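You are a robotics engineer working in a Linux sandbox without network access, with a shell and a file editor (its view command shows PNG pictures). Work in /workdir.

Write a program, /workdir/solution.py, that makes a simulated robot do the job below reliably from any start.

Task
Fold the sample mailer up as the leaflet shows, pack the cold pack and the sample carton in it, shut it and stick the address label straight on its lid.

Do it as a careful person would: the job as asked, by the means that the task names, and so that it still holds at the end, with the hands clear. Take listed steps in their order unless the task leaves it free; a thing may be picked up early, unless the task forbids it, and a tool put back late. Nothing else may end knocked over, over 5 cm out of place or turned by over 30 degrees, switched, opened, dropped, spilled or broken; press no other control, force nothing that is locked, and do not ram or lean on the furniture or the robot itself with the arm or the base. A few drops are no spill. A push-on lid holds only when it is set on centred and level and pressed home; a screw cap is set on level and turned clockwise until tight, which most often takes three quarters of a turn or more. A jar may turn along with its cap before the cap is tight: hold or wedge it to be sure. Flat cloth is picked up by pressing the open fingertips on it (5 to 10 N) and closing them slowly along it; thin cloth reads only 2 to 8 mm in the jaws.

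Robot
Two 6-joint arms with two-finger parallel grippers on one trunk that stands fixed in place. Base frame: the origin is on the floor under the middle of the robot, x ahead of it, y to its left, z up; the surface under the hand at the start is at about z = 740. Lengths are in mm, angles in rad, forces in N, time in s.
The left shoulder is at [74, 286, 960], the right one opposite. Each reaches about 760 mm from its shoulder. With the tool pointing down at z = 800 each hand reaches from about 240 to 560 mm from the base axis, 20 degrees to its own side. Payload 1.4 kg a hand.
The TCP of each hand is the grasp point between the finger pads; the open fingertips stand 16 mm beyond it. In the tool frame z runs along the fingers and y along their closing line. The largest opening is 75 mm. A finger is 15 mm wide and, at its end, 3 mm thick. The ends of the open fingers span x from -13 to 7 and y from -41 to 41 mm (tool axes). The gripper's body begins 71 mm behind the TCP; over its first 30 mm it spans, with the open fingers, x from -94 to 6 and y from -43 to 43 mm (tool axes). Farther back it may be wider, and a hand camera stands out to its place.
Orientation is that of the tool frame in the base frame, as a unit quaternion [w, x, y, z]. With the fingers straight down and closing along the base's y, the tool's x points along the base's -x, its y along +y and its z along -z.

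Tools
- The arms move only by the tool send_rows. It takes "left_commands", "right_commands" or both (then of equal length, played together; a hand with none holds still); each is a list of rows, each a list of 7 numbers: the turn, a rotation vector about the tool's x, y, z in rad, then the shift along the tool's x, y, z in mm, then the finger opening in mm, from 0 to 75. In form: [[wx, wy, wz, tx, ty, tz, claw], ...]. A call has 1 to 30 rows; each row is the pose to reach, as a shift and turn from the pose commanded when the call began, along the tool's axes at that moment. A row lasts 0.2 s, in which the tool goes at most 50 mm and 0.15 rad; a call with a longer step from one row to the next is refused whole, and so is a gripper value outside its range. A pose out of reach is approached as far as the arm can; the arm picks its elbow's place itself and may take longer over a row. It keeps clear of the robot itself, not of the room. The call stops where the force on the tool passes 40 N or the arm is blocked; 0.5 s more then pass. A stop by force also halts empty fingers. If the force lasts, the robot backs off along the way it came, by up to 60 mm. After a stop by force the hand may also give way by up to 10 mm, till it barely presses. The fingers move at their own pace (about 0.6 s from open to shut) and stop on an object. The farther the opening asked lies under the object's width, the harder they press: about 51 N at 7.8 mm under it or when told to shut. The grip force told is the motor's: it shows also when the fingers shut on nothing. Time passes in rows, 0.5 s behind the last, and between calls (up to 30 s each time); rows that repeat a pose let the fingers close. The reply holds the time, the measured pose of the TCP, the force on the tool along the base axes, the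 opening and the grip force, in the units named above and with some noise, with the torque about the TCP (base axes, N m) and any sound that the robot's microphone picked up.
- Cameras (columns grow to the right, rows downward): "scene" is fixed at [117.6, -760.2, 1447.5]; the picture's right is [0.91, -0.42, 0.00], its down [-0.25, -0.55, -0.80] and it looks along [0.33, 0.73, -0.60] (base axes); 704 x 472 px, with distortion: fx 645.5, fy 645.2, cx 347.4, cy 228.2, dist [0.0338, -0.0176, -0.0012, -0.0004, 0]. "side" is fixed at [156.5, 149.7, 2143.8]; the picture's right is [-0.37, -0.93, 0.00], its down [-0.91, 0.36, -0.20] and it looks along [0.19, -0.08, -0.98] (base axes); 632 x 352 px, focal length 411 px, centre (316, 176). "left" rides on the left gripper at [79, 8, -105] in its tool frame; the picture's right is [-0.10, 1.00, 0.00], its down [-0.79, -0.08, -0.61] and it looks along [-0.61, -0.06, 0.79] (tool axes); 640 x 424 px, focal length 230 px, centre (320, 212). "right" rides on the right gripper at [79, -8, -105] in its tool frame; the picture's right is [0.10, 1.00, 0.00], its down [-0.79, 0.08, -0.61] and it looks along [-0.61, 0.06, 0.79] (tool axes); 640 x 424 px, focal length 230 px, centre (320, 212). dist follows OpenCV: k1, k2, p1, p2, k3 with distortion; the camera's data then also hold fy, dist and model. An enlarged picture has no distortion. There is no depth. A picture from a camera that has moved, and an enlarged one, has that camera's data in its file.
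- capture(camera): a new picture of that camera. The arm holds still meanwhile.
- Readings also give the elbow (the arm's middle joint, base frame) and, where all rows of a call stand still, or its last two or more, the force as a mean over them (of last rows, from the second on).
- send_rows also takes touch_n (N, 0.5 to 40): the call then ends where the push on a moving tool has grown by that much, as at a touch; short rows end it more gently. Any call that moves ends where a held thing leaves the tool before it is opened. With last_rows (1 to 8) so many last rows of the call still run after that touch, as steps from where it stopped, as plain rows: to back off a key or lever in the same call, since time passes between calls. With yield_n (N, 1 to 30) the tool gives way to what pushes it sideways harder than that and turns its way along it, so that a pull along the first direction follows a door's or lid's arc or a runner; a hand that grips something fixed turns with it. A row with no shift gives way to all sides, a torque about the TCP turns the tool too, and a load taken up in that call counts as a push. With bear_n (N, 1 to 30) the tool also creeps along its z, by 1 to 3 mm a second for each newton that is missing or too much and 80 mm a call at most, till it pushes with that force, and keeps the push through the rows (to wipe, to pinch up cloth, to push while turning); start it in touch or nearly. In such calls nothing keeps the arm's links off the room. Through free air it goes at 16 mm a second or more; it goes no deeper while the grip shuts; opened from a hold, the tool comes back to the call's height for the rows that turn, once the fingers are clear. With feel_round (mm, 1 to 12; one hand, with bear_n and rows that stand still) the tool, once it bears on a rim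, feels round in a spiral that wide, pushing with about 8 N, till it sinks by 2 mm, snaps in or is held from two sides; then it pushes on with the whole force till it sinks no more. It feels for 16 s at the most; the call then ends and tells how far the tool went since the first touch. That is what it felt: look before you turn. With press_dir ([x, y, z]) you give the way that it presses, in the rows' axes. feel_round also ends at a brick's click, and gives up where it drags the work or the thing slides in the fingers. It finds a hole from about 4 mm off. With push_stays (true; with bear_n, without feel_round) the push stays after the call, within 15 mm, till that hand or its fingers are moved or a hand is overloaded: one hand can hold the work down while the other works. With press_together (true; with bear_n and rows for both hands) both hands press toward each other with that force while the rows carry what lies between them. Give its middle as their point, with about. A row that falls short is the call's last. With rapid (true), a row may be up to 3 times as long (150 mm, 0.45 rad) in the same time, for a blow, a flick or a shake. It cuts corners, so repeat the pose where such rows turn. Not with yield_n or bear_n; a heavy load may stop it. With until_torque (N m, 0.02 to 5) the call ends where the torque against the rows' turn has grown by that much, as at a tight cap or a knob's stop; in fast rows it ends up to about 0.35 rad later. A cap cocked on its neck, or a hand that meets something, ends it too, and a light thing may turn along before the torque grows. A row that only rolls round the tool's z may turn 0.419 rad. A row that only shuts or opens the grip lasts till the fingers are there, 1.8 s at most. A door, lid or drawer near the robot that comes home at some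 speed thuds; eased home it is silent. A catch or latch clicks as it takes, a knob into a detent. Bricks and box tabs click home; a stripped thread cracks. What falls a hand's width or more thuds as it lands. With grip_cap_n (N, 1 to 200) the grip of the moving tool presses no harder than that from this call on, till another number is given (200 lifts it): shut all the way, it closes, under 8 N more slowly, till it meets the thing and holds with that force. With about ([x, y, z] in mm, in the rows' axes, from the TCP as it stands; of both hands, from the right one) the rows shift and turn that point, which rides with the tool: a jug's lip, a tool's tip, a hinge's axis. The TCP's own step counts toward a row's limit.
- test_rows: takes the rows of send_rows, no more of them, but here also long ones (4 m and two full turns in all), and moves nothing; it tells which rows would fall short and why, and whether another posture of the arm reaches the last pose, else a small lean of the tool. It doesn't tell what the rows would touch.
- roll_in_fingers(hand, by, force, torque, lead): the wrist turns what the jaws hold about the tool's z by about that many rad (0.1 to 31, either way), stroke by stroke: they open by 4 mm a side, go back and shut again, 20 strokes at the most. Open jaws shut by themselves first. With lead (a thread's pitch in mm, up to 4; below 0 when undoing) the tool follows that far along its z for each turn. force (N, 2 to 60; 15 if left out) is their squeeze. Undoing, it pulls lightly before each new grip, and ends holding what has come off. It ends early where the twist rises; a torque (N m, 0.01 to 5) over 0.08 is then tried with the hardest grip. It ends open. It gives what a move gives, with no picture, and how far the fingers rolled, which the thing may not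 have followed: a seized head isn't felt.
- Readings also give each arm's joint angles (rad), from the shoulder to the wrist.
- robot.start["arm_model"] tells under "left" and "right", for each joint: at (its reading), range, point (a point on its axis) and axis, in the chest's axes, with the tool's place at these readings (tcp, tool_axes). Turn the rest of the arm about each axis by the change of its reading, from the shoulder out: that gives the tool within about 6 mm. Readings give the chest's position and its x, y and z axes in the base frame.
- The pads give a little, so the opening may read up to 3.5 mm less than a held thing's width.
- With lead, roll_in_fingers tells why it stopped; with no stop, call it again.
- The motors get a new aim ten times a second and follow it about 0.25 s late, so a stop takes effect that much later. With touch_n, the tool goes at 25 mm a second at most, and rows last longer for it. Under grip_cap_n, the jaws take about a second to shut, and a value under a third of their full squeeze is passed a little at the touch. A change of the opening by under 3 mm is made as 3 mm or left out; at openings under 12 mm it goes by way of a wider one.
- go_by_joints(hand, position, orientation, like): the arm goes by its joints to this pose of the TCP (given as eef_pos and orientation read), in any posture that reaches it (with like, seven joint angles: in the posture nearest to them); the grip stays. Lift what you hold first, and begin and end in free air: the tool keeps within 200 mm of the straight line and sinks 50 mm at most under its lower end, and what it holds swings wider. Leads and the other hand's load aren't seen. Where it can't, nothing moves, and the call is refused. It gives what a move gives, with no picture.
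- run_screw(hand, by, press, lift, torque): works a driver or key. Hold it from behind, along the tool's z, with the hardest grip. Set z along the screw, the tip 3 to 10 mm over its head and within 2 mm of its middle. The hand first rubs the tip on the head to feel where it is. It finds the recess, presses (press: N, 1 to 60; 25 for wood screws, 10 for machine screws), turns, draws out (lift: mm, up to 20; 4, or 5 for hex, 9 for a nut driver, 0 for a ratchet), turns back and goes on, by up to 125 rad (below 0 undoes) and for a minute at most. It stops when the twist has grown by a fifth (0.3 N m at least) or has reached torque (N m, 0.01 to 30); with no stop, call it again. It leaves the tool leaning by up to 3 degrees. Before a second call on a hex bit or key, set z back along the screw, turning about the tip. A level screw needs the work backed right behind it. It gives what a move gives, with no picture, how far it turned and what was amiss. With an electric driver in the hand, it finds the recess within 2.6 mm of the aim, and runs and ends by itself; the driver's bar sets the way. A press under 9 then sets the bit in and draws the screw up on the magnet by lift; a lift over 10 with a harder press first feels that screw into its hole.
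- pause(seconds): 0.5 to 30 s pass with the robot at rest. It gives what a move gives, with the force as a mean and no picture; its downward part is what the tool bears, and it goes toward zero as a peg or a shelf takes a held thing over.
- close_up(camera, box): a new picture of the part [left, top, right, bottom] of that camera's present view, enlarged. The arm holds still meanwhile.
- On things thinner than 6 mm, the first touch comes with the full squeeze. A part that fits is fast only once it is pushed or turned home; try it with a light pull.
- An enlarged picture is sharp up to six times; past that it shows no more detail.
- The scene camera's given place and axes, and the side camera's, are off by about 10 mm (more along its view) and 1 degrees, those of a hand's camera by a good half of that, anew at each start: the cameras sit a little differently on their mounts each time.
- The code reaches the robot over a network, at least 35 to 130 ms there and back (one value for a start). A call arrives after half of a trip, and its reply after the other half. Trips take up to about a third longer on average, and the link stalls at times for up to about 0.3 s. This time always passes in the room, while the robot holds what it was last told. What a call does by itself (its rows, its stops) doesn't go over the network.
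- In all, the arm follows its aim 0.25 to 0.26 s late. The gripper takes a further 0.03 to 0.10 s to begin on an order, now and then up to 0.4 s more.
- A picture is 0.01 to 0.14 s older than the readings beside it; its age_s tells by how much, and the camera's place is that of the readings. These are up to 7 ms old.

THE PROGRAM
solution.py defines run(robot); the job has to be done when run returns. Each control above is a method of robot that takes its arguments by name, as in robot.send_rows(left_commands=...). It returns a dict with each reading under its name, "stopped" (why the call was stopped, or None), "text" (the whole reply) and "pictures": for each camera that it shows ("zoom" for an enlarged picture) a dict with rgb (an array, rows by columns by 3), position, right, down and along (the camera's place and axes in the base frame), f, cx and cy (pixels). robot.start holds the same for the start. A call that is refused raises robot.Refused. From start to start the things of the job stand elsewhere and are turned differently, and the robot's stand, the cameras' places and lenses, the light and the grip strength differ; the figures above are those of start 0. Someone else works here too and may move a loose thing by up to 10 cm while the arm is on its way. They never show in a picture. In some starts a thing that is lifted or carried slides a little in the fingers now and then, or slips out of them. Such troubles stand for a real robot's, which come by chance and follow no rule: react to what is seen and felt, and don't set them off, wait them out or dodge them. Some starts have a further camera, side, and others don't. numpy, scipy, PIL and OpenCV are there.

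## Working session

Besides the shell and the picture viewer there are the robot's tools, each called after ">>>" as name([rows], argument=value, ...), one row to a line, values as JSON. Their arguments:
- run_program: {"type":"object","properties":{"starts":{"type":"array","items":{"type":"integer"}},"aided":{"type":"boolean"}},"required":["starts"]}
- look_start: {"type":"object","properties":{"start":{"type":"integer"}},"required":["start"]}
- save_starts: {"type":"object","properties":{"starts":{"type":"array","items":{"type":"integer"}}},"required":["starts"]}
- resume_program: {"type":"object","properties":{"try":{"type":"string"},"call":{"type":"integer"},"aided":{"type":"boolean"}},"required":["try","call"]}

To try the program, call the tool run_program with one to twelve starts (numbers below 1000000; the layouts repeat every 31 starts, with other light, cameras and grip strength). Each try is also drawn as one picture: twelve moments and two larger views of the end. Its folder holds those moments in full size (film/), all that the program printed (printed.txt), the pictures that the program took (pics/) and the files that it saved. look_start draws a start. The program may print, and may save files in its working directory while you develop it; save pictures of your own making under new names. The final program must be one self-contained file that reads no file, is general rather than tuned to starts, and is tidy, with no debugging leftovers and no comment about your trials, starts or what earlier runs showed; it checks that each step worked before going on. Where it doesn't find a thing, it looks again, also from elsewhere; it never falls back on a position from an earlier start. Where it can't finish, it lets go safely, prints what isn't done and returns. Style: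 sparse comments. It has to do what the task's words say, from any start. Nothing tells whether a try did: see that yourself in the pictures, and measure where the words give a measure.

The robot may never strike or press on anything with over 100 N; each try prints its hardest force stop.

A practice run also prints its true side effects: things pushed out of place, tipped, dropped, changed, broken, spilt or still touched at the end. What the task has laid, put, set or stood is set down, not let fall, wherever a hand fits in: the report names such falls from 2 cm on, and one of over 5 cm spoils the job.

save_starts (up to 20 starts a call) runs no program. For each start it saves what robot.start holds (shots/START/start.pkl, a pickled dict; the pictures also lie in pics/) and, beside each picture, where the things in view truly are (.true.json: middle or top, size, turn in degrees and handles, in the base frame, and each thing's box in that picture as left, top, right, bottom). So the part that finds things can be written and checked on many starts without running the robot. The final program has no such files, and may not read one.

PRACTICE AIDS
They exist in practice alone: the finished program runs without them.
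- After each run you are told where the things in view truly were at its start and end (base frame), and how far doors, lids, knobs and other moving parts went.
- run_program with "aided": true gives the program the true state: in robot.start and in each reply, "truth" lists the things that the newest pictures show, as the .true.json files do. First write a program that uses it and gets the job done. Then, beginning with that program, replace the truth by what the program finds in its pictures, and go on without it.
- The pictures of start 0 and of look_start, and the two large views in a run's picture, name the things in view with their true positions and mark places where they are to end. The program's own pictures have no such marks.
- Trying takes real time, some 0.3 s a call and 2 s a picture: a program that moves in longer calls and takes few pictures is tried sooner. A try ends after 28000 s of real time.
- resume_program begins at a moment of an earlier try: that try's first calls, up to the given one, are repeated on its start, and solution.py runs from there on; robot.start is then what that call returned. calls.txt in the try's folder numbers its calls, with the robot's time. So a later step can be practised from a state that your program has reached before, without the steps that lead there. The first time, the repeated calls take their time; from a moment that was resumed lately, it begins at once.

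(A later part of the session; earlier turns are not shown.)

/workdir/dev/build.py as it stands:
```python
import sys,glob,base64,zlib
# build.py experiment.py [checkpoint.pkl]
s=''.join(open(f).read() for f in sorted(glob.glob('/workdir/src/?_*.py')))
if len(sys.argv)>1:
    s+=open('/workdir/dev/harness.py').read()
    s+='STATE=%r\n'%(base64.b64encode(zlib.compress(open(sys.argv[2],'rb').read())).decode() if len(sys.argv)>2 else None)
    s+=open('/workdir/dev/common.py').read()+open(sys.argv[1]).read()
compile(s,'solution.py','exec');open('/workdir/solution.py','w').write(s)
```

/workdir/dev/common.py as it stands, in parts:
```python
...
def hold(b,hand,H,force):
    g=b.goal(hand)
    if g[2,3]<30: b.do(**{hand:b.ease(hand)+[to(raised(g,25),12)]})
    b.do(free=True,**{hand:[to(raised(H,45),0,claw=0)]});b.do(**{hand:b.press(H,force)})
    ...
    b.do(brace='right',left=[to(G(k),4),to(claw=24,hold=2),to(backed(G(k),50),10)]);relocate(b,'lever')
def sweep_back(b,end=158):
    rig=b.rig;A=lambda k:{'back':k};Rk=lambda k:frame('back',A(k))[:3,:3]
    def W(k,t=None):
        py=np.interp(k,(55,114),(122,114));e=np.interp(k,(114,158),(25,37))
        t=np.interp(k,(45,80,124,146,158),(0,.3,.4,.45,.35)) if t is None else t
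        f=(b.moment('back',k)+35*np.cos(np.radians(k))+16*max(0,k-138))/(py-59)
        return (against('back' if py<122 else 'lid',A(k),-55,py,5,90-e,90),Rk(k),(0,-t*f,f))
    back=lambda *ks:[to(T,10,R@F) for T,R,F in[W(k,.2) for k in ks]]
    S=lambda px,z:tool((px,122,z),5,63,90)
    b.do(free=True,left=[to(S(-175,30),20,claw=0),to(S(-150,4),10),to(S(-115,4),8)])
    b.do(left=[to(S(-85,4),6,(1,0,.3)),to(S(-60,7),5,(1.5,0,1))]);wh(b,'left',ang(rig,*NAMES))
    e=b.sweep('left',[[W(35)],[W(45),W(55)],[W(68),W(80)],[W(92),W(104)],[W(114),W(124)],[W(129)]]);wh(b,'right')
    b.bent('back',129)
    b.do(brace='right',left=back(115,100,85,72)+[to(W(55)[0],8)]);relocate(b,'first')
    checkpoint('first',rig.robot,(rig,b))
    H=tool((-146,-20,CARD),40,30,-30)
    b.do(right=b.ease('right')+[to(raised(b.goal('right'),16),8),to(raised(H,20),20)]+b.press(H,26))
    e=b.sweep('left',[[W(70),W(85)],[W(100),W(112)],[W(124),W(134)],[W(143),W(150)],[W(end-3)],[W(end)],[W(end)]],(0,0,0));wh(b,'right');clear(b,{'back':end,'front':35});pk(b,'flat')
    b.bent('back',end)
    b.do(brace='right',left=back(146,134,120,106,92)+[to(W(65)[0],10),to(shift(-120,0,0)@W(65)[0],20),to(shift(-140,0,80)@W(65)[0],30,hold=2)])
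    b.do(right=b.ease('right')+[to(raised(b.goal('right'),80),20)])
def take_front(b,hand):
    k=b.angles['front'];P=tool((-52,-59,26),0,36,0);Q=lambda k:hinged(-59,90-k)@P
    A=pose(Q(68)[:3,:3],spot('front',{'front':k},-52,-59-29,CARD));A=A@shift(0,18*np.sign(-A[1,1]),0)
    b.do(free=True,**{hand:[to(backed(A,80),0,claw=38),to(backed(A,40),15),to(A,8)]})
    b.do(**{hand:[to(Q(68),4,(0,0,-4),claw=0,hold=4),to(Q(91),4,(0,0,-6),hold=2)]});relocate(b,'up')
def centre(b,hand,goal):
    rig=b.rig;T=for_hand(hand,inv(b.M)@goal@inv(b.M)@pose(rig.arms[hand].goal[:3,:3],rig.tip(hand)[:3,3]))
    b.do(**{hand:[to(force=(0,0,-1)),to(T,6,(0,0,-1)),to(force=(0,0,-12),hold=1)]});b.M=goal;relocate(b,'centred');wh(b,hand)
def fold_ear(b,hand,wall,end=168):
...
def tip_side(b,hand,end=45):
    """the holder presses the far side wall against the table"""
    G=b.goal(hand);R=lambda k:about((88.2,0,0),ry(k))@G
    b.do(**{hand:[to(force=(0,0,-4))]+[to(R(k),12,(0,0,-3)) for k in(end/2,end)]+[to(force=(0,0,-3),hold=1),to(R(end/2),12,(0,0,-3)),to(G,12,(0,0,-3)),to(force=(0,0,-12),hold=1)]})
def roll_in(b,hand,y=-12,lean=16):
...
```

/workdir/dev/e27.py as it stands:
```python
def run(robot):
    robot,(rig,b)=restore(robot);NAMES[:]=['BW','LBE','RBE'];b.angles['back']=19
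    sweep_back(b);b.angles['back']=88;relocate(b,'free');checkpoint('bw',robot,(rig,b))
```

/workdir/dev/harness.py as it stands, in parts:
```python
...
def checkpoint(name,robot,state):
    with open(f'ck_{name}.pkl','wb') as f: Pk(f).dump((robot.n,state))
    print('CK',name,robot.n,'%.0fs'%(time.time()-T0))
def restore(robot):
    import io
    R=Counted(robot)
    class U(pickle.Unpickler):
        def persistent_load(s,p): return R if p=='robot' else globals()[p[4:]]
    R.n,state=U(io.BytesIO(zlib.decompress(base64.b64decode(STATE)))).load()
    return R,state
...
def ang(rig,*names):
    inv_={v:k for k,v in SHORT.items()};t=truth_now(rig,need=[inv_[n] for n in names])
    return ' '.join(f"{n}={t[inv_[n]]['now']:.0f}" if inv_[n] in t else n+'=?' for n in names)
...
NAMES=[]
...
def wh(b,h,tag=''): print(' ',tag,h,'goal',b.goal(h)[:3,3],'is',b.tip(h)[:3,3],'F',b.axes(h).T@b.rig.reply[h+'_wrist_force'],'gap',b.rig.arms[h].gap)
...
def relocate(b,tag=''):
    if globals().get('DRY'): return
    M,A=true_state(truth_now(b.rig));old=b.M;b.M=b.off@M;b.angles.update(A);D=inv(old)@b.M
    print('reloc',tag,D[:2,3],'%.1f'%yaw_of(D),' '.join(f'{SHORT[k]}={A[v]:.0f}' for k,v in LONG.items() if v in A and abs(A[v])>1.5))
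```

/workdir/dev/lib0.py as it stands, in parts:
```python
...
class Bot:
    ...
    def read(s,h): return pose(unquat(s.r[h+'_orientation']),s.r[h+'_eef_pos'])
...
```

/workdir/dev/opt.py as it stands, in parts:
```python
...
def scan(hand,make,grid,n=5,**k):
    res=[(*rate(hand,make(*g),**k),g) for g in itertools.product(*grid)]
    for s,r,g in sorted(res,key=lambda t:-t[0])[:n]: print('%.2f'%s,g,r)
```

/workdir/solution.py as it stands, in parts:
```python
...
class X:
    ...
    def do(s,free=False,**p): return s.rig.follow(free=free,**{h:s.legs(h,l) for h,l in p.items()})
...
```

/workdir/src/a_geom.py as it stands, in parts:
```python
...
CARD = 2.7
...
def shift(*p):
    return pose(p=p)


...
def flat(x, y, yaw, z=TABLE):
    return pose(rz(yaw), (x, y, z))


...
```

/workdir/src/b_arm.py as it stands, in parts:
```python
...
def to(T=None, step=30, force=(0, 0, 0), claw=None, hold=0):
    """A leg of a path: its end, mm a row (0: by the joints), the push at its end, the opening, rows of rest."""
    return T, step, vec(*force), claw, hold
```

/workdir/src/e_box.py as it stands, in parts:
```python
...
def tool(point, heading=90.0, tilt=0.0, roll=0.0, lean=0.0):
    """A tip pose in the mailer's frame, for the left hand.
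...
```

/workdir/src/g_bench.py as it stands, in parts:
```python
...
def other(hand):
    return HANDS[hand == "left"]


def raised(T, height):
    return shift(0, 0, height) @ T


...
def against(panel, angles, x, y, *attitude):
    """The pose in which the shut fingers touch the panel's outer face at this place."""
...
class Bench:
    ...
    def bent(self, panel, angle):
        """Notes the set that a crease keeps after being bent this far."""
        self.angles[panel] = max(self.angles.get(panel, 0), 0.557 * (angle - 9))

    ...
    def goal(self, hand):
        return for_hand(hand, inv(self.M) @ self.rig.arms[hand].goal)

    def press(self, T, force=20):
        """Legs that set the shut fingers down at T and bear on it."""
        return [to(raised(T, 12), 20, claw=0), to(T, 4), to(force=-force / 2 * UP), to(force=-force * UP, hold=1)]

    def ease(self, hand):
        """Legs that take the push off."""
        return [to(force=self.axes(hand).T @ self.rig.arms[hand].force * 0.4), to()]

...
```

>>> resume_program(try="036_start16", call=87, aided=true)

```text
start 16: the program ran to its end; ended at 233 s after 36 calls; force stops 0; side effects: none; picture: runs/037_start16/film.png
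truly, at the start (base frame, mm): sample mailer middle [441.0, 112.0, 741.0], turned -89.0 degrees; cold pack middle [543.0, 429.0, 749.0], turned 109.0 degrees; sample mailer inside top [445.0, 112.0, 743.0], turned -89.0 degrees; sample carton middle [361.0, 412.0, 749.0], turned 177.0 degrees; address label middle [485.0, -301.0, 816.0], turned -54.0 degrees; sample mailer right front ear middle [355.0, -1.0, 741.0], turned to -0.0 degrees (shut 90.0, open 0.0); sample mailer left front ear middle [349.0, 221.0, 741.0], turned to -0.0 degrees (shut 90.0, open 0.0); sample mailer left inner wall middle [437.0, 301.0, 741.0], turned to 0.0 degrees (shut 90.0, open 0.0); sample mailer left wall top middle [437.0, 267.0, 741.0], turned to 0.0 degrees (shut 90.0, open 0.0); sample mailer left outer wall middle [438.0, 232.0, 741.0], turned to -0.0 degrees (shut 90.0, open 0.0); sample mailer front wall middle [351.0, 110.0, 741.0], turned to 0.0 degrees (shut 90.0, open 0.0); sample mailer right wall top middle [445.0, -43.0, 741.0], turned to 0.0 degrees (shut 90.0, open 0.0); sample mailer right outer wall middle [444.0, -8.0, 741.0], turned to -0.0 degrees (shut 90.0, open 0.0); sample mailer right inner wall middle [446.0, -77.0, 741.0], turned to 0.0 degrees (shut 90.0, open 0.0); sample mailer left back ear middle [528.0, 225.0, 741.0], turned to 0.0 degrees (shut 90.0, open 0.0); sample mailer right back ear middle [533.0, 3.0, 741.0], turned to 0.0 degrees (shut 90.0, open 0.0)
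truly, at the end (base frame, mm): sample mailer middle [382.0, 17.0, 742.0], turned -89.0 degrees; cold pack middle [543.0, 429.0, 749.0], turned 109.0 degrees; sample mailer inside top [386.0, 17.0, 743.0], turned -89.0 degrees; sample carton middle [361.0, 412.0, 749.0], turned 177.0 degrees; address label middle [485.0, -301.0, 816.0], turned -54.0 degrees; sample mailer right wall top middle [384.0, -138.0, 742.0], turned to 0.3 degrees (shut 90.0, open 0.0); sample mailer right outer wall middle [384.0, -103.0, 742.0], turned to -0.0 degrees (shut 90.0, open 0.0); sample mailer right inner wall middle [384.0, -172.0, 742.0], turned to 0.0 degrees (shut 90.0, open 0.0); sample mailer left lid wing middle [485.0, 118.0, 854.0], turned to 1.4 degrees (shut 90.0, open 0.0); sample mailer right front ear middle [300.0, -95.0, 759.0], turned to 0.3 degrees (shut 90.0, open 0.0); sample mailer right back ear middle [454.0, -93.0, 769.0], turned to -1.4 degrees (shut 90.0, open 0.0); sample mailer right lid wing middle [489.0, -82.0, 853.0], turned to -1.4 degrees (shut 90.0, open 0.0); sample mailer left back ear middle [448.0, 129.0, 771.0], turned to 7.9 degrees (shut 90.0, open 0.0); sample mailer front wall middle [298.0, 16.0, 759.0], turned to 35.2 degrees (shut 90.0, open 0.0); sample mailer left inner wall middle [380.0, 206.0, 743.0], turned to 0.8 degrees (shut 90.0, open 0.0); sample mailer back wall middle [453.0, 18.0, 771.0], turned to 68.1 degrees (shut 90.0, open 0.0)
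truly, parts that move: sample mailer right front ear turns from 90 (shut) to 0 (open) degrees: -0 at the start, -0 to 0.3 on the way, 0.3 at the end; sample mailer left front ear turns from 90 (shut) to 0 (open) degrees: -0 at the start, -0 to -0 on the way, -0 at the end; sample mailer left inner wall turns from 90 (shut) to 0 (open) degrees: 0 at the start, 0 to 0.8 on the way, 0.8 at the end; sample mailer left wall top turns from 90 (shut) to 0 (open) degrees: 0 at the start, 0 to 3.9 on the way, 1.3 at the end; sample mailer left outer wall turns from 90 (shut) to 0 (open) degrees: -0 at the start, -6.4 to 0.7 on the way, -0 at the end; sample mailer front wall turns from 90 (shut) to 0 (open) degrees: 0 at the start, 0 to 35.3 on the way, 35.2 at the end; sample mailer right wall top turns from 90 (shut) to 0 (open) degrees: 0 at the start, 0 to 0.6 on the way, 0.3 at the end; sample mailer right outer wall turns from 90 (shut) to 0 (open) degrees: -0 at the start, -0.1 to 1.7 on the way, -0 at the end
  BW=19 LBE=40 RBE=0 left goal [-60. 122.   7.] is [-69.3 128.8   7.3] F [-4.6  3.6 -1.6] gap 0.0
  at [-55. 124.  18.] lag [11.  0.  7.] F [0.  0.  1.9] BW=22 LBE=43 RBE=0
  at [-55. 112.  41.] lag [10.  5.  9.] F [ 1.8 -0.2  3.2] BW=48 LBE=36 RBE=0
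  at [-55.  81.  58.] lag [ 8. 11.  0.] F [ 2.  -0.7  5. ] BW=96 LBE=20 RBE=0
  at [-55.  55.  58.] lag [ 8. 10.  8.] F [ 2.  -0.2  5.9] BW=111 LBE=20 RBE=-0
  at [-55.  35.  52.] lag [ 3.  8. -4.] F [ 2.  -0.3  7.6] BW=135 LBE=-1 RBE=-2
  at [-55.  31.  49.] lag [ 2.  6. -0.] F [ 2.  -0.4  7.4] BW=135 LBE=-1 RBE=-2
   right goal [-51.  -27.    2.7] is [-53.9 -26.9  -1.2] F [-3.2 -6.2 22.6] gap 0.0
reloc first [4.4 7.1] -4.8 FW=35 BW=79 LBE=8
CK first 104 52s
  at [-55.  75.  59.] lag [ 1.  4. -2.] F [ 0.  -0.2  0.6] BW=88 LBE=8 RBE=-1
  at [-55.  47.  56.] lag [ 0.  3. -5.] F [ 0.2 -0.7  2.7] BW=114 LBE=8 RBE=-1
  at [-55.  27.  47.] lag [ 0.  6. 10.] F [ 0.2 -1.4  4.1] BW=118 LBE=7 RBE=-1
  at [-55.  15.  35.] lag [ 2. 15. 14.] F [-0.1 -2.5 10.1] BW=125 LBE=1 RBE=-1
  at [-55.  12.  31.] lag [ 5. 25.  9.] F [-0.1 -2.4 13. ] BW=125 LBE=1 RBE=-1
  at [-55.  10.  28.] lag [ 7. 28.  9.] F [-0.1 -2.5 14.3] BW=125 LBE=1 RBE=-1
  at [-55.  10.  28.] lag [ 7. 30.  7.] F [-0.  -2.5 14.4] BW=125 LBE=1 RBE=-1
   right goal [-146.   -20.     2.7] is [-151.8  -25.1   -4.4] F [ 0.8 -3.8 24.8] gap 0.0
flat ([393.0, 16.0, 741.0], -93.0, 0) BW=125 RFE=0 LBE=1 RBE=-1 LO=-0 LT=1 RO=-0 RT=0 RI=0 LW=1 RW=-9
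reloc free [ -0.1 -13.3] 4.9 FW=35 BW=68 LBE=8
CK bw 123 88s
```

```bash
cd /workdir; cat > tmp/s1.py <<'E'
exec(open('/workdir/dev/opt.py').read())
states=[{'back':k,'front':35} for k in(100,115,130,145,160)]
for x in(-146,-165):
  print(x);scan('right',lambda y,h,t,r:tool((x,y,CARD),h,t,r),[(-35,0),(0,20,40),(30,40,50),(-90,-60,60,90)],force=(0,0,-26),states=states,n=5)
E
python3 tmp/s1.py
```

```text
-146
1.70 (-35, 0, 50, 90) {'joint': 0.66, 'beam': 58.0, 'hands': 999.0, 'table': 22.0, 'panel': 34.0, 'which': 'right wing'}
1.69 (0, 20, 50, 90) {'joint': 0.74, 'beam': 45.0, 'hands': 999.0, 'table': 22.0, 'panel': 30.0, 'which': 'right back ear'}
1.58 (-35, 0, 40, 90) {'joint': 0.84, 'beam': 56.0, 'hands': 999.0, 'table': 38.0, 'panel': 29.0, 'which': 'right wing'}
1.55 (-35, 0, 50, 60) {'joint': 0.67, 'beam': 60.0, 'hands': 999.0, 'table': 23.0, 'panel': 28.0, 'which': 'right wing'}
1.51 (0, 20, 50, 60) {'joint': 0.73, 'beam': 38.0, 'hands': 999.0, 'table': 23.0, 'panel': 28.0, 'which': 'right back ear'}
-165
2.35 (-35, 0, 40, 90) {'joint': 0.84, 'beam': 59.0, 'hands': 999.0, 'table': 38.0, 'panel': 47.0, 'which': 'right wing'}
2.10 (0, 0, 40, 90) {'joint': 0.84, 'beam': 92.0, 'hands': 999.0, 'table': 38.0, 'panel': 38.0, 'which': 'right back ear'}
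2.01 (0, 20, 30, 90) {'joint': 0.88, 'beam': 52.0, 'hands': 999.0, 'table': 52.0, 'panel': 36.0, 'which': 'right wing'}
1.96 (-35, 0, 30, 90) {'joint': 0.94, 'beam': 59.0, 'hands': 999.0, 'table': 52.0, 'panel': 35.0, 'which': 'right wing'}
1.83 (0, 0, 30, 90) {'joint': 1.02, 'beam': 93.0, 'hands': 999.0, 'table': 52.0, 'panel': 33.0, 'which': 'right back ear'}
```

```bash
cd /workdir; python3 - <<'E'
s=open('dev/common.py').read()
s=s.replace("    checkpoint('first',rig.robot,(rig,b))\n    H=tool((-146,-20,CARD),40,30,-30)\n    b.do(right=b.ease('right')+[to(raised(b.goal('right'),16),8),to(raised(H,20),20)]+b.press(H,26))\n",
"    checkpoint('first',rig.robot,(rig,b))\n    hold(b,'right',tool((-146,-20,CARD),0,42,90),26)\n")
open('dev/common.py','w').write(s)
E
python3 dev/build.py dev/e27.py runs/036_start16/ck_lever.pkl && python3 dev/dry.py
```

```text
clear  ['l: left wing=14 back=14', 'r: right inner=19 right top=25']
dry run done; rows 162
```

>>> resume_program(try="036_start16", call=87, aided=true)

```text
start 16: the program ran to its end; ended at 240 s after 41 calls; force stops 0; side effects: none; picture: runs/038_start16/film.png
truly, at the start (base frame, mm): sample mailer middle [441.0, 112.0, 741.0], turned -89.0 degrees; cold pack middle [543.0, 429.0, 749.0], turned 109.0 degrees; sample mailer inside top [445.0, 112.0, 743.0], turned -89.0 degrees; sample carton middle [361.0, 412.0, 749.0], turned 177.0 degrees; address label middle [485.0, -301.0, 816.0], turned -54.0 degrees; sample mailer right front ear middle [355.0, -1.0, 741.0], turned to -0.0 degrees (shut 90.0, open 0.0); sample mailer left front ear middle [349.0, 221.0, 741.0], turned to -0.0 degrees (shut 90.0, open 0.0); sample mailer left inner wall middle [437.0, 301.0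, 741.0], turned to 0.0 degrees (shut 90.0, open 0.0); sample mailer left wall top middle [437.0, 267.0, 741.0], turned to 0.0 degrees (shut 90.0, open 0.0); sample mailer left outer wall middle [438.0, 232.0, 741.0], turned to -0.0 degrees (shut 90.0, open 0.0); sample mailer front wall middle [351.0, 110.0, 741.0], turned to 0.0 degrees (shut 90.0, open 0.0); sample mailer right wall top middle [445.0, -43.0, 741.0], turned to 0.0 degrees (shut 90.0, open 0.0); sample mailer right outer wall middle [444.0, -8.0, 741.0], turned to -0.0 degrees (shut 90.0, open 0.0); sample mailer right inner wall middle [446.0, -77.0, 741.0], turned to 0.0 degrees (shut 90.0, open 0.0); sample mailer left back ear middle [528.0, 225.0, 741.0], turned to 0.0 degrees (shut 90.0, open 0.0); sample mailer right back ear middle [533.0, 3.0, 741.0], turned to 0.0 degrees (shut 90.0, open 0.0)
truly, at the end (base frame, mm): sample mailer middle [388.0, 12.0, 742.0], turned -92.0 degrees; cold pack middle [543.0, 429.0, 749.0], turned 109.0 degrees; sample mailer inside top [392.0, 12.0, 743.0], turned -92.0 degrees; sample carton middle [361.0, 412.0, 749.0], turned 177.0 degrees; address label middle [485.0, -301.0, 816.0], turned -54.0 degrees; sample mailer right wall top middle [384.0, -143.0, 742.0], turned to 0.7 degrees (shut 90.0, open 0.0); sample mailer right outer wall middle [385.0, -108.0, 742.0], turned to -0.0 degrees (shut 90.0, open 0.0); sample mailer right inner wall middle [383.0, -177.0, 742.0], turned to 0.0 degrees (shut 90.0, open 0.0); sample mailer right front ear middle [301.0, -97.0, 759.0], turned to 0.3 degrees (shut 90.0, open 0.0); sample mailer right lid wing middle [462.0, -91.0, 861.0], turned to -1.3 degrees (shut 90.0, open 0.0); sample mailer right back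 ear middle [451.0, -101.0, 771.0], turned to -5.8 degrees (shut 90.0, open 0.0); sample mailer left lid wing middle [467.0, 110.0, 862.0], turned to 1.4 degrees (shut 90.0, open 0.0); sample mailer left back ear middle [454.0, 121.0, 771.0], turned to 1.7 degrees (shut 90.0, open 0.0); sample mailer lid middle [464.0, 10.0, 861.0], turned to 0.4 degrees (shut 90.0, open 0.0); sample mailer left inner wall middle [394.0, 201.0, 743.0], turned to 0.8 degrees (shut 90.0, open 0.0); sample mailer front wall middle [304.0, 14.0, 759.0], turned to 35.2 degrees (shut 90.0, open 0.0)
truly, parts that move: sample mailer right front ear turns from 90 (shut) to 0 (open) degrees: -0 at the start, -0 to 0.3 on the way, 0.3 at the end; sample mailer left front ear turns from 90 (shut) to 0 (open) degrees: -0 at the start, -0 to -0 on the way, -0 at the end; sample mailer left inner wall turns from 90 (shut) to 0 (open) degrees: 0 at the start, 0 to 0.8 on the way, 0.8 at the end; sample mailer left wall top turns from 90 (shut) to 0 (open) degrees: 0 at the start, 0 to 4 on the way, 1.3 at the end; sample mailer left outer wall turns from 90 (shut) to 0 (open) degrees: -0 at the start, -6.4 to 0.7 on the way, 0 at the end; sample mailer front wall turns from 90 (shut) to 0 (open) degrees: 0 at the start, 0 to 35.3 on the way, 35.2 at the end; sample mailer right wall top turns from 90 (shut) to 0 (open) degrees: 0 at the start, 0 to 0.7 on the way, 0.7 at the end; sample mailer right outer wall turns from 90 (shut) to 0 (open) degrees: -0 at the start, -0 to 1.7 on the way, -0 at the end
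  BW=19 LBE=41 RBE=0 left goal [-60. 122.   7.] is [-67.9 128.3   7.9] F [-4.7  3.7 -1.5] gap 0.0
  at [-55. 124.  18.] lag [11.  1.  8.] F [0.  0.  1.9] BW=22 LBE=44 RBE=0
  at [-55. 112.  41.] lag [10.  5.  8.] F [ 1.7 -0.1  3.4] BW=48 LBE=37 RBE=0
  at [-55.  81.  58.] lag [ 8. 10.  2.] F [ 2.  -0.5  5. ] BW=93 LBE=20 RBE=0
  at [-55.  55.  58.] lag [10. 11.  7.] F [ 2.  -0.1  6.1] BW=111 LBE=20 RBE=-0
  at [-55.  35.  52.] lag [ 8. 11. -6.] F [ 2.  -0.3  7.7] BW=135 LBE=-1 RBE=-2
  at [-55.  31.  49.] lag [ 5.  8. -1.] F [ 2.  -0.4  7.2] BW=135 LBE=-1 RBE=-2
   right goal [-51.  -27.    2.7] is [-53.4 -26.8  -0.9] F [-4.4 -5.8 22.1] gap 0.0
reloc first [3.6 6. ] -4.0 FW=35 BW=78 LBE=8
CK first 104 33s
  at [-55.  75.  59.] lag [ 1.  4. -2.] F [ 0.  -0.2  0.7] BW=85 LBE=8 RBE=-1
  at [-55.  47.  56.] lag [ 1.  5. -5.] F [ 0.2 -0.7  2.9] BW=111 LBE=8 RBE=-1
  at [-55.  27.  47.] lag [ 3.  3. -8.] F [ 0.4 -1.2  4.3] BW=135 LBE=-0 RBE=-1
  at [-55.  15.  35.] lag [3. 5. 3.] F [ 0.7 -2.9  8.4] BW=139 LBE=-4 RBE=-5
  at [-55.  12.  31.] lag [3. 6. 4.] F [ 1.2 -2.7 10.4] BW=141 LBE=-9 RBE=-9
  at [-55.  10.  28.] lag [3. 6. 5.] F [ 1.9 -2.5 11.9] BW=143 LBE=-14 RBE=-13
  at [-55.  10.  28.] lag [3. 6. 4.] F [ 2.  -2.5 12.4] BW=145 LBE=-19 RBE=-18
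   right goal [-146.   -20.     2.7] is [-148.4  -21.7   -3. ] F [ 0.  -0.8 25.5] gap 0.0
flat ([388.0, 12.0, 741.0], -92.0, 0) BW=145 RFE=0 LBE=-19 RBE=-18 LO=0 LT=1 RO=-0 RT=1 RI=0 LW=1 RW=-1
reloc free [ 5.  -5.6] 1.5 FW=35 LBE=2 RBE=-6
CK bw 128 78s
```

```bash
cd /workdir; python3 - <<'E'
s=open('dev/common.py').read()
s=s.replace("py=np.interp(k,(55,114),(122,114));e=","py=np.interp(k,(55,114),(122,118));e=")
s=s.replace("+16*max(0,k-138))","+33*max(0,k-135))")
s=s.replace("t=np.interp(k,(45,80,124,146,158),(0,.3,.4,.45,.35))","t=np.interp(k,(45,80,124,140,158),(0,.3,.35,.3,.15))")
a=s.index("    S=lambda px,z:tool((px,122,z)");b=s.index("    hold(b,'right',tool((-146")
body=s[a:b];s=s[:a]+"    if first:\n"+''.join('    '+l+'\n' for l in body.splitlines())+s[b:]
s=s.replace("def sweep_back(b,end=158):","def sweep_back(b,end=156,first=True):")
open('dev/common.py','w').write(s)
E
cat > dev/e27.py <<'E'
def run(robot):
    robot,(rig,b)=restore(robot);NAMES[:]=['BW','LBE','RBE'];b.angles['back']=74
    sweep_back(b,first=False);b.angles['back']=88;relocate(b,'free');print(ang(rig,'BW'));checkpoint('bw',robot,(rig,b))
    take_front(b,'right');centre(b,'right',flat(385,20,-90));b.angles['front']=90
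    checkpoint('held',robot,(rig,b));NAMES[:]=['BW','LBE']
    fold_ear(b,'left','back');relocate(b,'be');NAMES[:]=['BW','LFE']
    fold_ear(b,'left','front',164);relocate(b,'fe');checkpoint('ears',robot,(rig,b))
    NAMES[:]=['BW','LO','LT','LI']
    tip_side(b,'right');b.bent('left outer',45);relocate(b,'tipped');wh(b,'right')
    checkpoint('tipped',robot,(rig,b))
    roll_in(b,'left');relocate(b,'end');checkpoint('left',robot,(rig,b))
E
python3 dev/build.py dev/e27.py runs/038_start16/ck_first.pkl && python3 dev/dry.py
```

```text
clear  ['l: left wing=10 lid=13', 'r: right inner=19 right top=25']
clear  ['l: left wing=5 left front ear=11', 'r: front=1 right front ear=1']
clear  ['l: front=9 left wing=14', 'r: front=1 right front ear=1']
dry run done; rows 367
```

>>> resume_program(try="038_start16", call=104, aided=true)

```text
start 16: the program ran to its end; ended at 318 s after 92 calls; force stops 0; side effects: parcel front is still touched; picture: runs/039_start16/film.png
truly, at the start (base frame, mm): sample mailer middle [441.0, 112.0, 741.0], turned -89.0 degrees; cold pack middle [543.0, 429.0, 749.0], turned 109.0 degrees; sample mailer inside top [445.0, 112.0, 743.0], turned -89.0 degrees; sample carton middle [361.0, 412.0, 749.0], turned 177.0 degrees; address label middle [485.0, -301.0, 816.0], turned -54.0 degrees; sample mailer right front ear middle [355.0, -1.0, 741.0], turned to -0.0 degrees (shut 90.0, open 0.0); sample mailer left front ear middle [349.0, 221.0, 741.0], turned to -0.0 degrees (shut 90.0, open 0.0); sample mailer left inner wall middle [437.0, 301.0, 741.0], turned to 0.0 degrees (shut 90.0, open 0.0); sample mailer left wall top middle [437.0, 267.0, 741.0], turned to 0.0 degrees (shut 90.0, open 0.0);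 sample mailer left outer wall middle [438.0, 232.0, 741.0], turned to -0.0 degrees (shut 90.0, open 0.0); sample mailer front wall middle [351.0, 110.0, 741.0], turned to 0.0 degrees (shut 90.0, open 0.0); sample mailer right wall top middle [445.0, -43.0, 741.0], turned to 0.0 degrees (shut 90.0, open 0.0); sample mailer right outer wall middle [444.0, -8.0, 741.0], turned to -0.0 degrees (shut 90.0, open 0.0); sample mailer right inner wall middle [446.0, -77.0, 741.0], turned to 0.0 degrees (shut 90.0, open 0.0); sample mailer left back ear middle [528.0, 225.0, 741.0], turned to 0.0 degrees (shut 90.0, open 0.0); sample mailer right back ear middle [533.0, 3.0, 741.0], turned to 0.0 degrees (shut 90.0, open 0.0)
truly, at the end (base frame, mm): sample mailer middle [389.0, 24.0, 742.0], turned -90.0 degrees; cold pack middle [543.0, 429.0, 749.0], turned 109.0 degrees; sample mailer inside top [393.0, 24.0, 743.0], turned -90.0 degrees; sample carton middle [361.0, 412.0, 749.0], turned 177.0 degrees; address label middle [485.0, -301.0, 816.0], turned -54.0 degrees; sample mailer right front ear middle [330.0, -87.0, 772.0], turned to 0.3 degrees (shut 90.0, open 0.0); sample mailer left inner wall middle [389.0, 129.0, 818.0], turned to 62.3 degrees (shut 90.0, open 0.0); sample mailer front wall middle [330.0, 24.0, 773.0], turned to 90.1 degrees (shut 90.0, open 0.0); sample mailer left wall top middle [389.0, 152.0, 794.0], turned to 25.6 degrees (shut 90.0, open 0.0); sample mailer left front ear middle [356.0, 108.0, 772.0], turned to 91.3 degrees (shut 90.0, open 0.0); sample mailer right outer wall middle [389.0, -96.0, 742.0], turned to 0.4 degrees (shut 90.0, open 0.0); sample mailer left outer wall middle [389.0, 132.0, 766.0], turned to 51.5 degrees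 (shut 90.0, open 0.0); sample mailer left back ear middle [434.0, 109.0, 779.0], turned to 88.7 degrees (shut 90.0, open 0.0); sample mailer right wall top middle [389.0, -131.0, 742.0], turned to 0.7 degrees (shut 90.0, open 0.0); sample mailer left lid wing middle [492.0, 124.0, 854.0], turned to 1.3 degrees (shut 90.0, open 0.0); sample mailer right back ear middle [463.0, -87.0, 768.0], turned to -9.9 degrees (shut 90.0, open 0.0)
truly, parts that move: sample mailer right front ear turns from 90 (shut) to 0 (open) degrees: -0 at the start, -0 to 0.3 on the way, 0.3 at the end; sample mailer left front ear turns from 90 (shut) to 0 (open) degrees: -0 at the start, -0 to 172 on the way, 91.3 at the end; sample mailer left inner wall turns from 90 (shut) to 0 (open) degrees: 0 at the start, 0 to 106.9 on the way, 62.3 at the end; sample mailer left wall top turns from 90 (shut) to 0 (open) degrees: 0 at the start, 0 to 56.4 on the way, 25.6 at the end; sample mailer left outer wall turns from 90 (shut) to 0 (open) degrees: -0 at the start, -6.4 to 91 on the way, 51.5 at the end; sample mailer front wall turns from 90 (shut) to 0 (open) degrees: 0 at the start, 0 to 90.3 on the way, 90.1 at the end; sample mailer right wall top turns from 90 (shut) to 0 (open) degrees: 0 at the start, 0 to 0.7 on the way, 0.7 at the end; sample mailer right outer wall turns from 90 (shut) to 0 (open) degrees: -0 at the start, -0 to 1.7 on the way, 0.4 at the end
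-20 RBE=-19
  at [-55.   7.  29.] lag [ 3.  4. -0.] F [ 1.2 -1.  16.6] BW=148 LBE=-25 RBE=-24
   right goal [-146.   -20.     2.7] is [-148.9  -20.5   -3.1] F [ 0.3 -2.4 26.8] gap 0.0
flat ([389.0, 12.0, 741.0], -92.0, 0) BW=148 RFE=0 LBE=-25 RBE=-24 LO=0 LT=1 RO=-0 RT=1 RI=0 LW=1 RW=-1
reloc free [ 5.  -4.7] 1.2 FW=35 BW=83 LBE=-4 RBE=-10
BW=?
CK bw 129 68s
reloc up [-17.7   2.4] 1.4 FW=89 BW=80 LBE=-4 RBE=-10
reloc centred [-5.7  4.5] -0.4 FW=89 BW=80 LBE=-4 RBE=-10
   right goal [-64.1 -63.7  31.1] is [-57.9 -60.5  33.3] F [0.9 0.8 4.8] gap 2.3
CK held 134 87s
  at [-123.   41.   18.] lag [ 2.  1. -1.] F [0.2 0.  0.9] BW=? LBE=40
  at [-82.  20.  20.] lag [ 1. -2. -2.] F [0.7 0.1 1.9] BW=80 LBE=100
  at [-56.  30.  14.] lag [-7. -2. -2.] F [ 1.  -0.2  2.4] BW=75 LBE=138
  at [-45.  45.  11.] lag [-6. -6. -8.] F [ 0.4 -0.2  2.7] BW=68 LBE=172
backear ([390.0, 27.0, 743.0], -90.0, 1) FW=89 BW=67 LFE=-0 RFE=0 LBE=172 LO=1 LT=1 RO=0 RT=1 LID=0 LW=1
reloc be [ 0.5 -0.8] -0.2 FW=89 LBE=89 RBE=-10
  at [-123.  -39.   19.] lag [-2. -1.  2.] F [0.2 0.  0.9] BW=? LFE=39
  at [-83. -17.  19.] lag [-4.  1. -4.] F [ 0.2 -0.2  2.1] BW=67 LFE=103
  at [-58. -26.  19.] lag [-3. -1. -6.] F [ 0.  -0.2  2.3] BW=67 LFE=150
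  at [-47. -39.  19.] lag [-1.  1. -6.] F [ 0.  -0.4  2.1] BW=67 LFE=172
frontear ([390.0, 26.0, 743.0], -90.0, 1) FW=90 BW=67 LFE=172 RFE=0 LBE=89 RBE=-10 LO=1 LT=1 LI=1 RO=0 RT=1
reloc fe [ 0.7 -1.2] 0.3 FW=90 LFE=91 LBE=89 RBE=-10
CK ears 166 147s
reloc tipped [2.9 1. ] -0.7 FW=90 LFE=90 LBE=88 LO=18 RBE=-10
   right goal [-60.6 -62.   31.1] is [-59.2 -59.9  30.5] F [ 1.1 -0.3 14.6] gap 2.0
CK tipped 171 162s
  at [-150.  -12.   80.] lag [ 0. -2. -1.] F [0. 0. 1.] BW=? LO=50 LT=7 LI=6
  at [-89. -12.  94.] lag [-1.  3. -2.] F [-0.1 -0.2  1.6] BW=? LO=89 LT=5 LI=4
  at [-78. -12.  64.] lag [-7.  2. -0.] F [-0.9  0.   3.1] BW=68 LO=91 LT=56 LI=19
  at [-77. -12.  44.] lag [-2. -2.  6.] F [-1.1  0.3  4. ] BW=68 LO=91 LT=33 LI=84
CK down 185 192s
  BW=68 LO=91 LT=22 LI=102 left goal [-84.8 -12.   26. ] is [-72.1  -8.8  48.8] F [-2.9 -4.2 19.2] gap 33.1
  BW=68 LO=91 LT=22 LI=103 left goal [-84.8 -12.   26. ] is [-72.4  -9.3  48.1] F [-3.6 -3.8 24.9] gap 32.8
  BW=69 LO=90 LT=19 LI=107 left goal [-84.8 -12.   26. ] is [-74.1 -11.   44. ] F [-2.9 -4.2 26.7] gap 32.0
done ([389.0, 24.0, 742.0], -90.0, 0) FW=90 LFE=91 RFE=0 LBE=89 RBE=-10 LO=52 LT=26 LI=62 RO=0 RT=1 LW=1
reloc end [-0.7 -1. ] 0.7 FW=90 LFE=91 LBE=89 LO=52 LT=26 LI=62 RBE=-10
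CK left 196 215s
```

```bash
cd /workdir; cat dev/e24.py dev/e25.py; python3 - <<'E'
s=open('dev/common.py').read()
s=s.replace("+33*max(0,k-135))","+56*max(0,k-135))").replace("end=156,first","end=158,first")
s=s.replace("[W(end-3)],[W(end)],[W(end)]]","[W(end-4)],[W(end)],[W(end)]]")
s+='''def right_back(b,hand):
    W=lambda k:against('back',{'back':k},-66,112,-22,58,80)
    k=b.angles['back']
    b.do(free=True,**{hand:[to(shift(-110,20,50)@W(k-15),0,claw=0),to(shift(-60,10,10)@W(k-15),20),to(W(k-15),10)]})
    b.do(brace=other(hand),**{hand:[to(W(80),5,(0,-1,0)),to(W(94),5,(0,-4,0),hold=2)]});wh(b,hand,ang(b.rig,'BW'))
    b.do(brace=other(hand),**{hand:[to(W(86),3),to(W(66),6),to(shift(-60,10,10)@W(66),15),to(shift(-130,0,50)@W(66),25)]})
'''
open('dev/common.py','w').write(s)
E
cat > dev/e27.py <<'E'
def run(robot):
    robot,(rig,b)=restore(robot);NAMES[:]=['BW','LBE','RBE'];b.angles['back']=74
    sweep_back(b,first=False);b.angles['back']=88;relocate(b,'free');print(ang(rig,'BW'));checkpoint('bw',robot,(rig,b))
    take_front(b,'right');centre(b,'right',flat(385,20,-90));b.angles['front']=90
    checkpoint('held',robot,(rig,b));NAMES[:]=['BW','LBE']
    fold_ear(b,'left','back');relocate(b,'be');NAMES[:]=['BW','LFE']
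    fold_ear(b,'left','front',164);relocate(b,'fe');checkpoint('ears',robot,(rig,b))
    NAMES[:]=['BW','LO','LT','LI']
    tip_side(b,'right');b.bent('left outer',45);relocate(b,'tipped');wh(b,'right')
    b.angles['back']=74;right_back(b,'left');relocate(b,'righted');print(ang(rig,'BW'))
    checkpoint('tipped',robot,(rig,b))
    roll_in(b,'left');relocate(b,'end');checkpoint('left',robot,(rig,b))
E
python3 dev/build.py dev/e27.py runs/038_start16/ck_first.pkl && python3 dev/dry.py
```

```text
def run(robot):
    robot,(rig,b)=restore(robot);NAMES[:]=['BW','LBE'];relocate(b);b.angles['back']=60
    W=lambda k:(against('back',{'back':k},-60,112,0,60,90),frame('back',{'back':k})[:3,:3],(0,0,b.moment('back',k)/53))
    T=W(45)[0]
    b.do(free=True,left=[to(shift(-120,-100,80)@T,0),to(shift(-120,0,10)@T,25),to(T,15)])
    b.sweep('left',[[W(70),W(85)],[W(95)],[W(100)]]);b.do(left=[to(W(70)[0],8),to(T,8),to(shift(-120,0,10)@T,20),to(shift(-160,-80,80)@T,25)]);relocate(b,'rebent')
    NAMES[:]=['BW','LO','LT','LI']
    tip_side(b,'right');b.bent('left outer',45);relocate(b,'tipped');wh(b,'right')
    checkpoint('tipped',robot,(rig,b))
    roll_in(b,'left');relocate(b,'end')
def run(robot):
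    robot,(rig,b)=restore(robot);NAMES[:]=['BW','LO','LT','LI'];hand='left';y=-12;lean=16;gap=44
    def W(t1,t2,tilt,s=25,push=1.0,pull=0.0):
        A={'left outer':t1,'left top':t2/2,'left inner':t2/2};F=frame('left inner',A)
        T=tool(spot('left inner',A,-158.1-s,y,0),0,tilt,90,lean)
        d=T[:3,1]*np.sign(T[0,1]);f=push*b.moment('top',t2/2)/(s+3)
        return shift(*(-gap/2*d))@T,F[:3,:3],(-pull*f,0,f)
    b.sweep(hand,[[W(90,110,20,28,pull=.2),W(90,128,14,32)]],step=6)
    checkpoint('down',robot,(rig,b))
    E=tool((-84.8,y,26),0,0,90,lean)
    b.do(options={'grip_cap_n':9},left=[to(between(b.goal(hand),E,.5),3,(0,0,-3),claw=26),to(E,3,(0,0,-4),claw=0,hold=8)]);wh(b,hand,ang(rig,*NAMES))
    for f in (8,14,20):
        b.do(left=[to(force=(0,0,-f),hold=4)]);wh(b,hand,ang(rig,*NAMES))
    pk(b,'9N',(-80,0,40),60)
    for g in (15,25):
        b.do(options={'grip_cap_n':g},left=[to(force=(0,0,-20),hold=6)]);wh(b,hand,ang(rig,*NAMES))
    b.do(left=[to(force=(0,0,-8)),to(),to(claw=30,hold=2),to(backed(E,70),15)]);pk(b,'done',(-80,0,50),110)
clear  ['l: left wing=11 lid=13', 'r: right inner=19 right top=25']
clear  ['l: left wing=5 left front ear=11', 'r: front=1 right front ear=1']
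clear  ['l: front=9 left wing=14', 'r: front=1 right front ear=1']Traceback (most recent call last):
  File "/workdir/dev/dry.py", line 46, in <module>
    G['run'](Fake());say('dry run done; rows',rows[0])
    ~~~~~~~~^^^^^^^^
  File "solution.py", line 1115, in run
    b.angles['back']=74;right_back(b,'left');relocate(b,'righted');print(ang(rig,'BW'))
                        ~~~~~~~~~~^^^^^^^^^^
  File "solution.py", line 1103, in right_back
    b.do(free=True,**{hand:[to(shift(-110,20,50)@W(k-15),0,claw=0),to(shift(-60,10,10)@W(k-15),20),to(W(k-15),10)]})
    ~~~~^^^^^^^^^^^^^^^^^^^^^^^^^^^^^^^^^^^^^^^^^^^^^^^^^^^^^^^^^^^^^^^^^^^^^^^^^^^^^^^^^^^^^^^^^^^^^^^^^^^^^^^^^^^^
  File "solution.py", line 892, in do
    return self.rig.follow(free, brace, options=options or {}, **{hand: [
           ~~~~~~~~~~~~~~~^^^^^^^^^^^^^^^^^^^^^^^^^^^^^^^^^^^^^^^^^^^^^^^
        (None if T is None else self.M @ for_hand(hand, T), step, self.axes(hand) @ force, claw, hold)
        ^^^^^^^^^^^^^^^^^^^^^^^^^^^^^^^^^^^^^^^^^^^^^^^^^^^^^^^^^^^^^^^^^^^^^^^^^^^^^^^^^^^^^^^^^^^^^^
        for T, step, force, claw, hold in legs] for hand, legs in paths.items()})
        ^^^^^^^^^^^^^^^^^^^^^^^^^^^^^^^^^^^^^^^^^^^^^^^^^^^^^^^^^^^^^^^^^^^^^^^^^
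  File "solution.py", line 321, in follow
    poses = line(arm.goal, T, step, min(0.11, 0.02 + 0.006 * step)) if step else swing(hand, arm.goal, T)
                                                                                 ~~~~~^^^^^^^^^^^^^^^^^^^
  File "solution.py", line 158, in swing
    raise Trouble(f"the {hand} hand does not reach {B[:3, 3].round()}")
sol.Trouble: the left hand does not reach [500. 196. 831.]
```

```bash
cd /workdir; python3 - <<'E'
s=open('dev/common.py').read()
s=s.replace("against('back',{'back':k},-66,112,-22,58,80)","against('back',{'back':k},-62,112,0,58,90)")
s=s.replace("to(shift(-110,20,50)@W(k-15),0,claw=0),to(shift(-60,10,10)@W(k-15),20)","to(shift(-120,-100,80)@W(k-15),0,claw=0),to(shift(-110,0,10)@W(k-15),25)")
s=s.replace("to(shift(-60,10,10)@W(66),15),to(shift(-130,0,50)@W(66),25)","to(shift(-110,0,10)@W(66),15),to(shift(-150,-80,80)@W(66),25)")
open('dev/common.py','w').write(s)
E
python3 dev/build.py dev/e27.py runs/038_start16/ck_first.pkl && python3 dev/dry.py
```

```text
clear  ['l: left wing=11 lid=13', 'r: right inner=19 right top=25']
clear  ['l: left wing=5 left front ear=11', 'r: front=1 right front ear=1']
clear  ['l: front=9 left wing=14', 'r: front=1 right front ear=1']
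dry run done; rows 423
```

>>> resume_program(try="038_start16", call=104, aided=true)

```text
start 16: the program ran to its end; ended at 331 s after 98 calls; force stops 0; side effects: parcel front is still touched; picture: runs/040_start16/film.png
truly, at the start (base frame, mm): sample mailer middle [441.0, 112.0, 741.0], turned -89.0 degrees; cold pack middle [543.0, 429.0, 749.0], turned 109.0 degrees; sample mailer inside top [445.0, 112.0, 743.0], turned -89.0 degrees; sample carton middle [361.0, 412.0, 749.0], turned 177.0 degrees; address label middle [485.0, -301.0, 816.0], turned -54.0 degrees; sample mailer right front ear middle [355.0, -1.0, 741.0], turned to -0.0 degrees (shut 90.0, open 0.0); sample mailer left front ear middle [349.0, 221.0, 741.0], turned to -0.0 degrees (shut 90.0, open 0.0); sample mailer left inner wall middle [437.0, 301.0, 741.0], turned to 0.0 degrees (shut 90.0, open 0.0); sample mailer left wall top middle [437.0, 267.0, 741.0], turned to 0.0 degrees (shut 90.0, open 0.0); sample mailer left outer wall middle [438.0, 232.0, 741.0], turned to -0.0 degrees (shut 90.0, open 0.0); sample mailer front wall middle [351.0, 110.0, 741.0], turned to 0.0 degrees (shut 90.0, open 0.0); sample mailer right wall top middle [445.0, -43.0, 741.0], turned to 0.0 degrees (shut 90.0, open 0.0); sample mailer right outer wall middle [444.0, -8.0, 741.0], turned to -0.0 degrees (shut 90.0, open 0.0); sample mailer right inner wall middle [446.0, -77.0, 741.0], turned to 0.0 degrees (shut 90.0, open 0.0); sample mailer left back ear middle [528.0, 225.0, 741.0], turned to 0.0 degrees (shut 90.0, open 0.0); sample mailer right back ear middle [533.0, 3.0, 741.0], turned to 0.0 degrees (shut 90.0, open 0.0)
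truly, at the end (base frame, mm): sample mailer middle [391.0, 21.0, 741.0], turned -91.0 degrees; cold pack middle [543.0, 429.0, 749.0], turned 109.0 degrees; sample mailer inside top [395.0, 20.0, 743.0], turned -91.0 degrees; sample carton middle [361.0, 412.0, 749.0], turned 177.0 degrees; address label middle [485.0, -301.0, 816.0], turned -54.0 degrees; sample mailer right front ear middle [330.0, -90.0, 772.0], turned to 0.3 degrees (shut 90.0, open 0.0); sample mailer left inner wall middle [393.0, 121.0, 811.0], turned to 69.3 degrees (shut 90.0, open 0.0); sample mailer front wall middle [332.0, 22.0, 773.0], turned to 90.6 degrees (shut 90.0, open 0.0); sample mailer left wall top middle [393.0, 148.0, 794.0], turned to 33.3 degrees (shut 90.0, open 0.0); sample mailer left front ear middle [360.0, 106.0, 771.0], turned to 89.9 degrees (shut 90.0, open 0.0); sample mailer right outer wall middle [388.0, -99.0, 742.0], turned to 0.3 degrees (shut 90.0, open 0.0); sample mailer left outer wall middle [393.0, 129.0, 766.0], turned to 51.5 degrees (shut 90.0, open 0.0); sample mailer left back ear middle [430.0, 105.0, 775.0], turned to 88.9 degrees (shut 90.0, open 0.0); sample mailer left lid wing middle [470.0, 119.0, 861.0], turned to -1.4 degrees (shut 90.0, open 0.0); sample mailer right wall top middle [388.0, -134.0, 742.0], turned to 0.7 degrees (shut 90.0, open 0.0); sample mailer right back ear middle [458.0, -91.0, 770.0], turned to -13.9 degrees (shut 90.0, open 0.0)
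truly, parts that move: sample mailer right front ear turns from 90 (shut) to 0 (open) degrees: -0 at the start, -0 to 0.3 on the way, 0.3 at the end; sample mailer left front ear turns from 90 (shut) to 0 (open) degrees: -0 at the start, -0 to 172 on the way, 89.9 at the end; sample mailer left inner wall turns from 90 (shut) to 0 (open) degrees: 0 at the start, 0 to 120.2 on the way, 69.3 at the end; sample mailer left wall top turns from 90 (shut) to 0 (open) degrees: 0 at the start, 0 to 65.7 on the way, 33.3 at the end; sample mailer left outer wall turns from 90 (shut) to 0 (open) degrees: -0 at the start, -1.5 to 90.5 on the way, 51.5 at the end; sample mailer front wall turns from 90 (shut) to 0 (open) degrees: 0 at the start, 0 to 92 on the way, 90.6 at the end; sample mailer right wall top turns from 90 (shut) to 0 (open) degrees: 0 at the start, 0 to 0.7 on the way, 0.7 at the end; sample mailer right outer wall turns from 90 (shut) to 0 (open) degrees: -0 at the start, -0 to 1.4 on the way, 0.3 at the end
s [-148.4  -20.4   -2.8] F [ 0.8 -2.9 26.3] gap 0.0
flat ([389.0, 12.0, 741.0], -92.0, 0) BW=150 RFE=0 LBE=-32 RBE=-32 LO=0 LT=1 RO=-0 RT=1 RI=0 LW=1 RW=-1
reloc free [ 5.1 -4.7] 1.2 FW=35 LBE=-11 RBE=-15
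BW=?
CK bw 131 45s
reloc up [-15.4   3.3] 0.6 FW=90 BW=81 LBE=-11 RBE=-15
reloc centred [-3.7  5.5] -0.4 FW=89 BW=81 LBE=-11 RBE=-15
   right goal [-60.3 -63.7  33.7] is [-56.4 -60.4  35.5] F [1.7 1.4 2.2] gap 2.3
CK held 136 63s
  at [-123.   41.   17.] lag [ 3.  1. -3.] F [0.2 0.  0.9] BW=81 LBE=42
  at [-82.  19.  20.] lag [-2. -3. -1.] F [ 0.9 -0.   1.7] BW=81 LBE=99
  at [-56.  30.  13.] lag [-7. -0. -1.] F [ 1.  -0.4  2.4] BW=77 LBE=137
  at [-45.  45.  11.] lag [-5. -5. -8.] F [ 0.3 -0.3  2.9] BW=68 LBE=172
backear ([391.0, 25.0, 743.0], -90.0, 1) FW=89 BW=68 LFE=-0 RFE=0 LBE=172 LO=1 LT=1 RO=0 RT=1 LID=0 LW=1
reloc be [ 0.3 -0.8] -0.1 FW=89 LBE=90
  at [-123.  -39.   19.] lag [-2. -1.  2.] F [0.2 0.  0.9] BW=? LFE=39
  at [-83. -17.  19.] lag [-4.  2. -3.] F [ 0.1 -0.1  2.1] BW=68 LFE=103
  at [-58. -26.  19.] lag [-2. -1. -6.] F [-0.1  0.2  2.4] BW=68 LFE=150
  at [-47. -39.  19.] lag [-3. -1. -8.] F [ 0.  -0.1  2.1] BW=68 LFE=172
frontear ([388.0, 24.0, 743.0], -90.0, 1) FW=90 BW=68 LFE=172 RFE=0 LBE=90 LO=1 LT=1 LI=1 RO=0 RT=1 RI=-0
reloc fe [ 0.9 -3.3] 0.6 FW=90 LFE=91 LBE=90
CK ears 167 123s
reloc tipped [1.6 1.2] -0.7 FW=90 LFE=90 LBE=89 LO=16 RBE=-14
   right goal [-57.8 -60.7  33.7] is [-57.3 -58.9  33.3] F [-0.2  1.  14.3] gap 2.3
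  BW=92 left goal [-62.   63.8  54.8] is [-76.3  69.   50.3] F [-8.   6.4 -1.6] gap 0.0
reloc righted [2.3 1.8] -1.1 FW=91 BW=78 LFE=90 RBE=-14
BW=78
CK tipped 177 158s
  at [-150.  -12.   80.] lag [ 0. -1. -0.] F [0. 0. 1.] BW=? LO=49 LT=8 LI=6
  at [-89. -12.  94.] lag [ 1. -0. -2.] F [-0.1 -0.2  1.6] BW=? LO=90 LT=5 LI=4
  at [-78. -12.  64.] lag [-6.  3. -2.] F [-0.9  0.   3.1] BW=79 LO=90 LT=66 LI=13
  at [-77. -12.  44.] lag [ 0. -0.  0.] F [-0.8  0.3  3.6] BW=79 LO=90 LT=64 LI=63
CK down 191 187s
  BW=80 LO=90 LT=56 LI=112 left goal [-84.8 -12.   26. ] is [-81.9 -11.5  32.6] F [-1.8 -1.4  9.1] gap 15.2
  BW=81 LO=90 LT=59 LI=116 left goal [-84.8 -12.   26. ] is [-83.3 -13.   27.3] F [-0.8  0.6  9.5] gap 12.5
  BW=82 LO=90 LT=59 LI=120 left goal [-84.8 -12.   26. ] is [-85.2 -14.   21.4] F [-1.   0.8 13.6] gap 8.6
done ([391.0, 21.0, 741.0], -91.0, 0) FW=91 LFE=90 RFE=0 LBE=89 RBE=-14 LO=52 LT=33 LI=69 RO=0 RT=1 LW=-1
reloc end [-0.5 -0.3] 0.4 FW=91 LFE=90 LBE=89 LO=52 LT=33 LI=69 RBE=-14
CK left 202 213s
```

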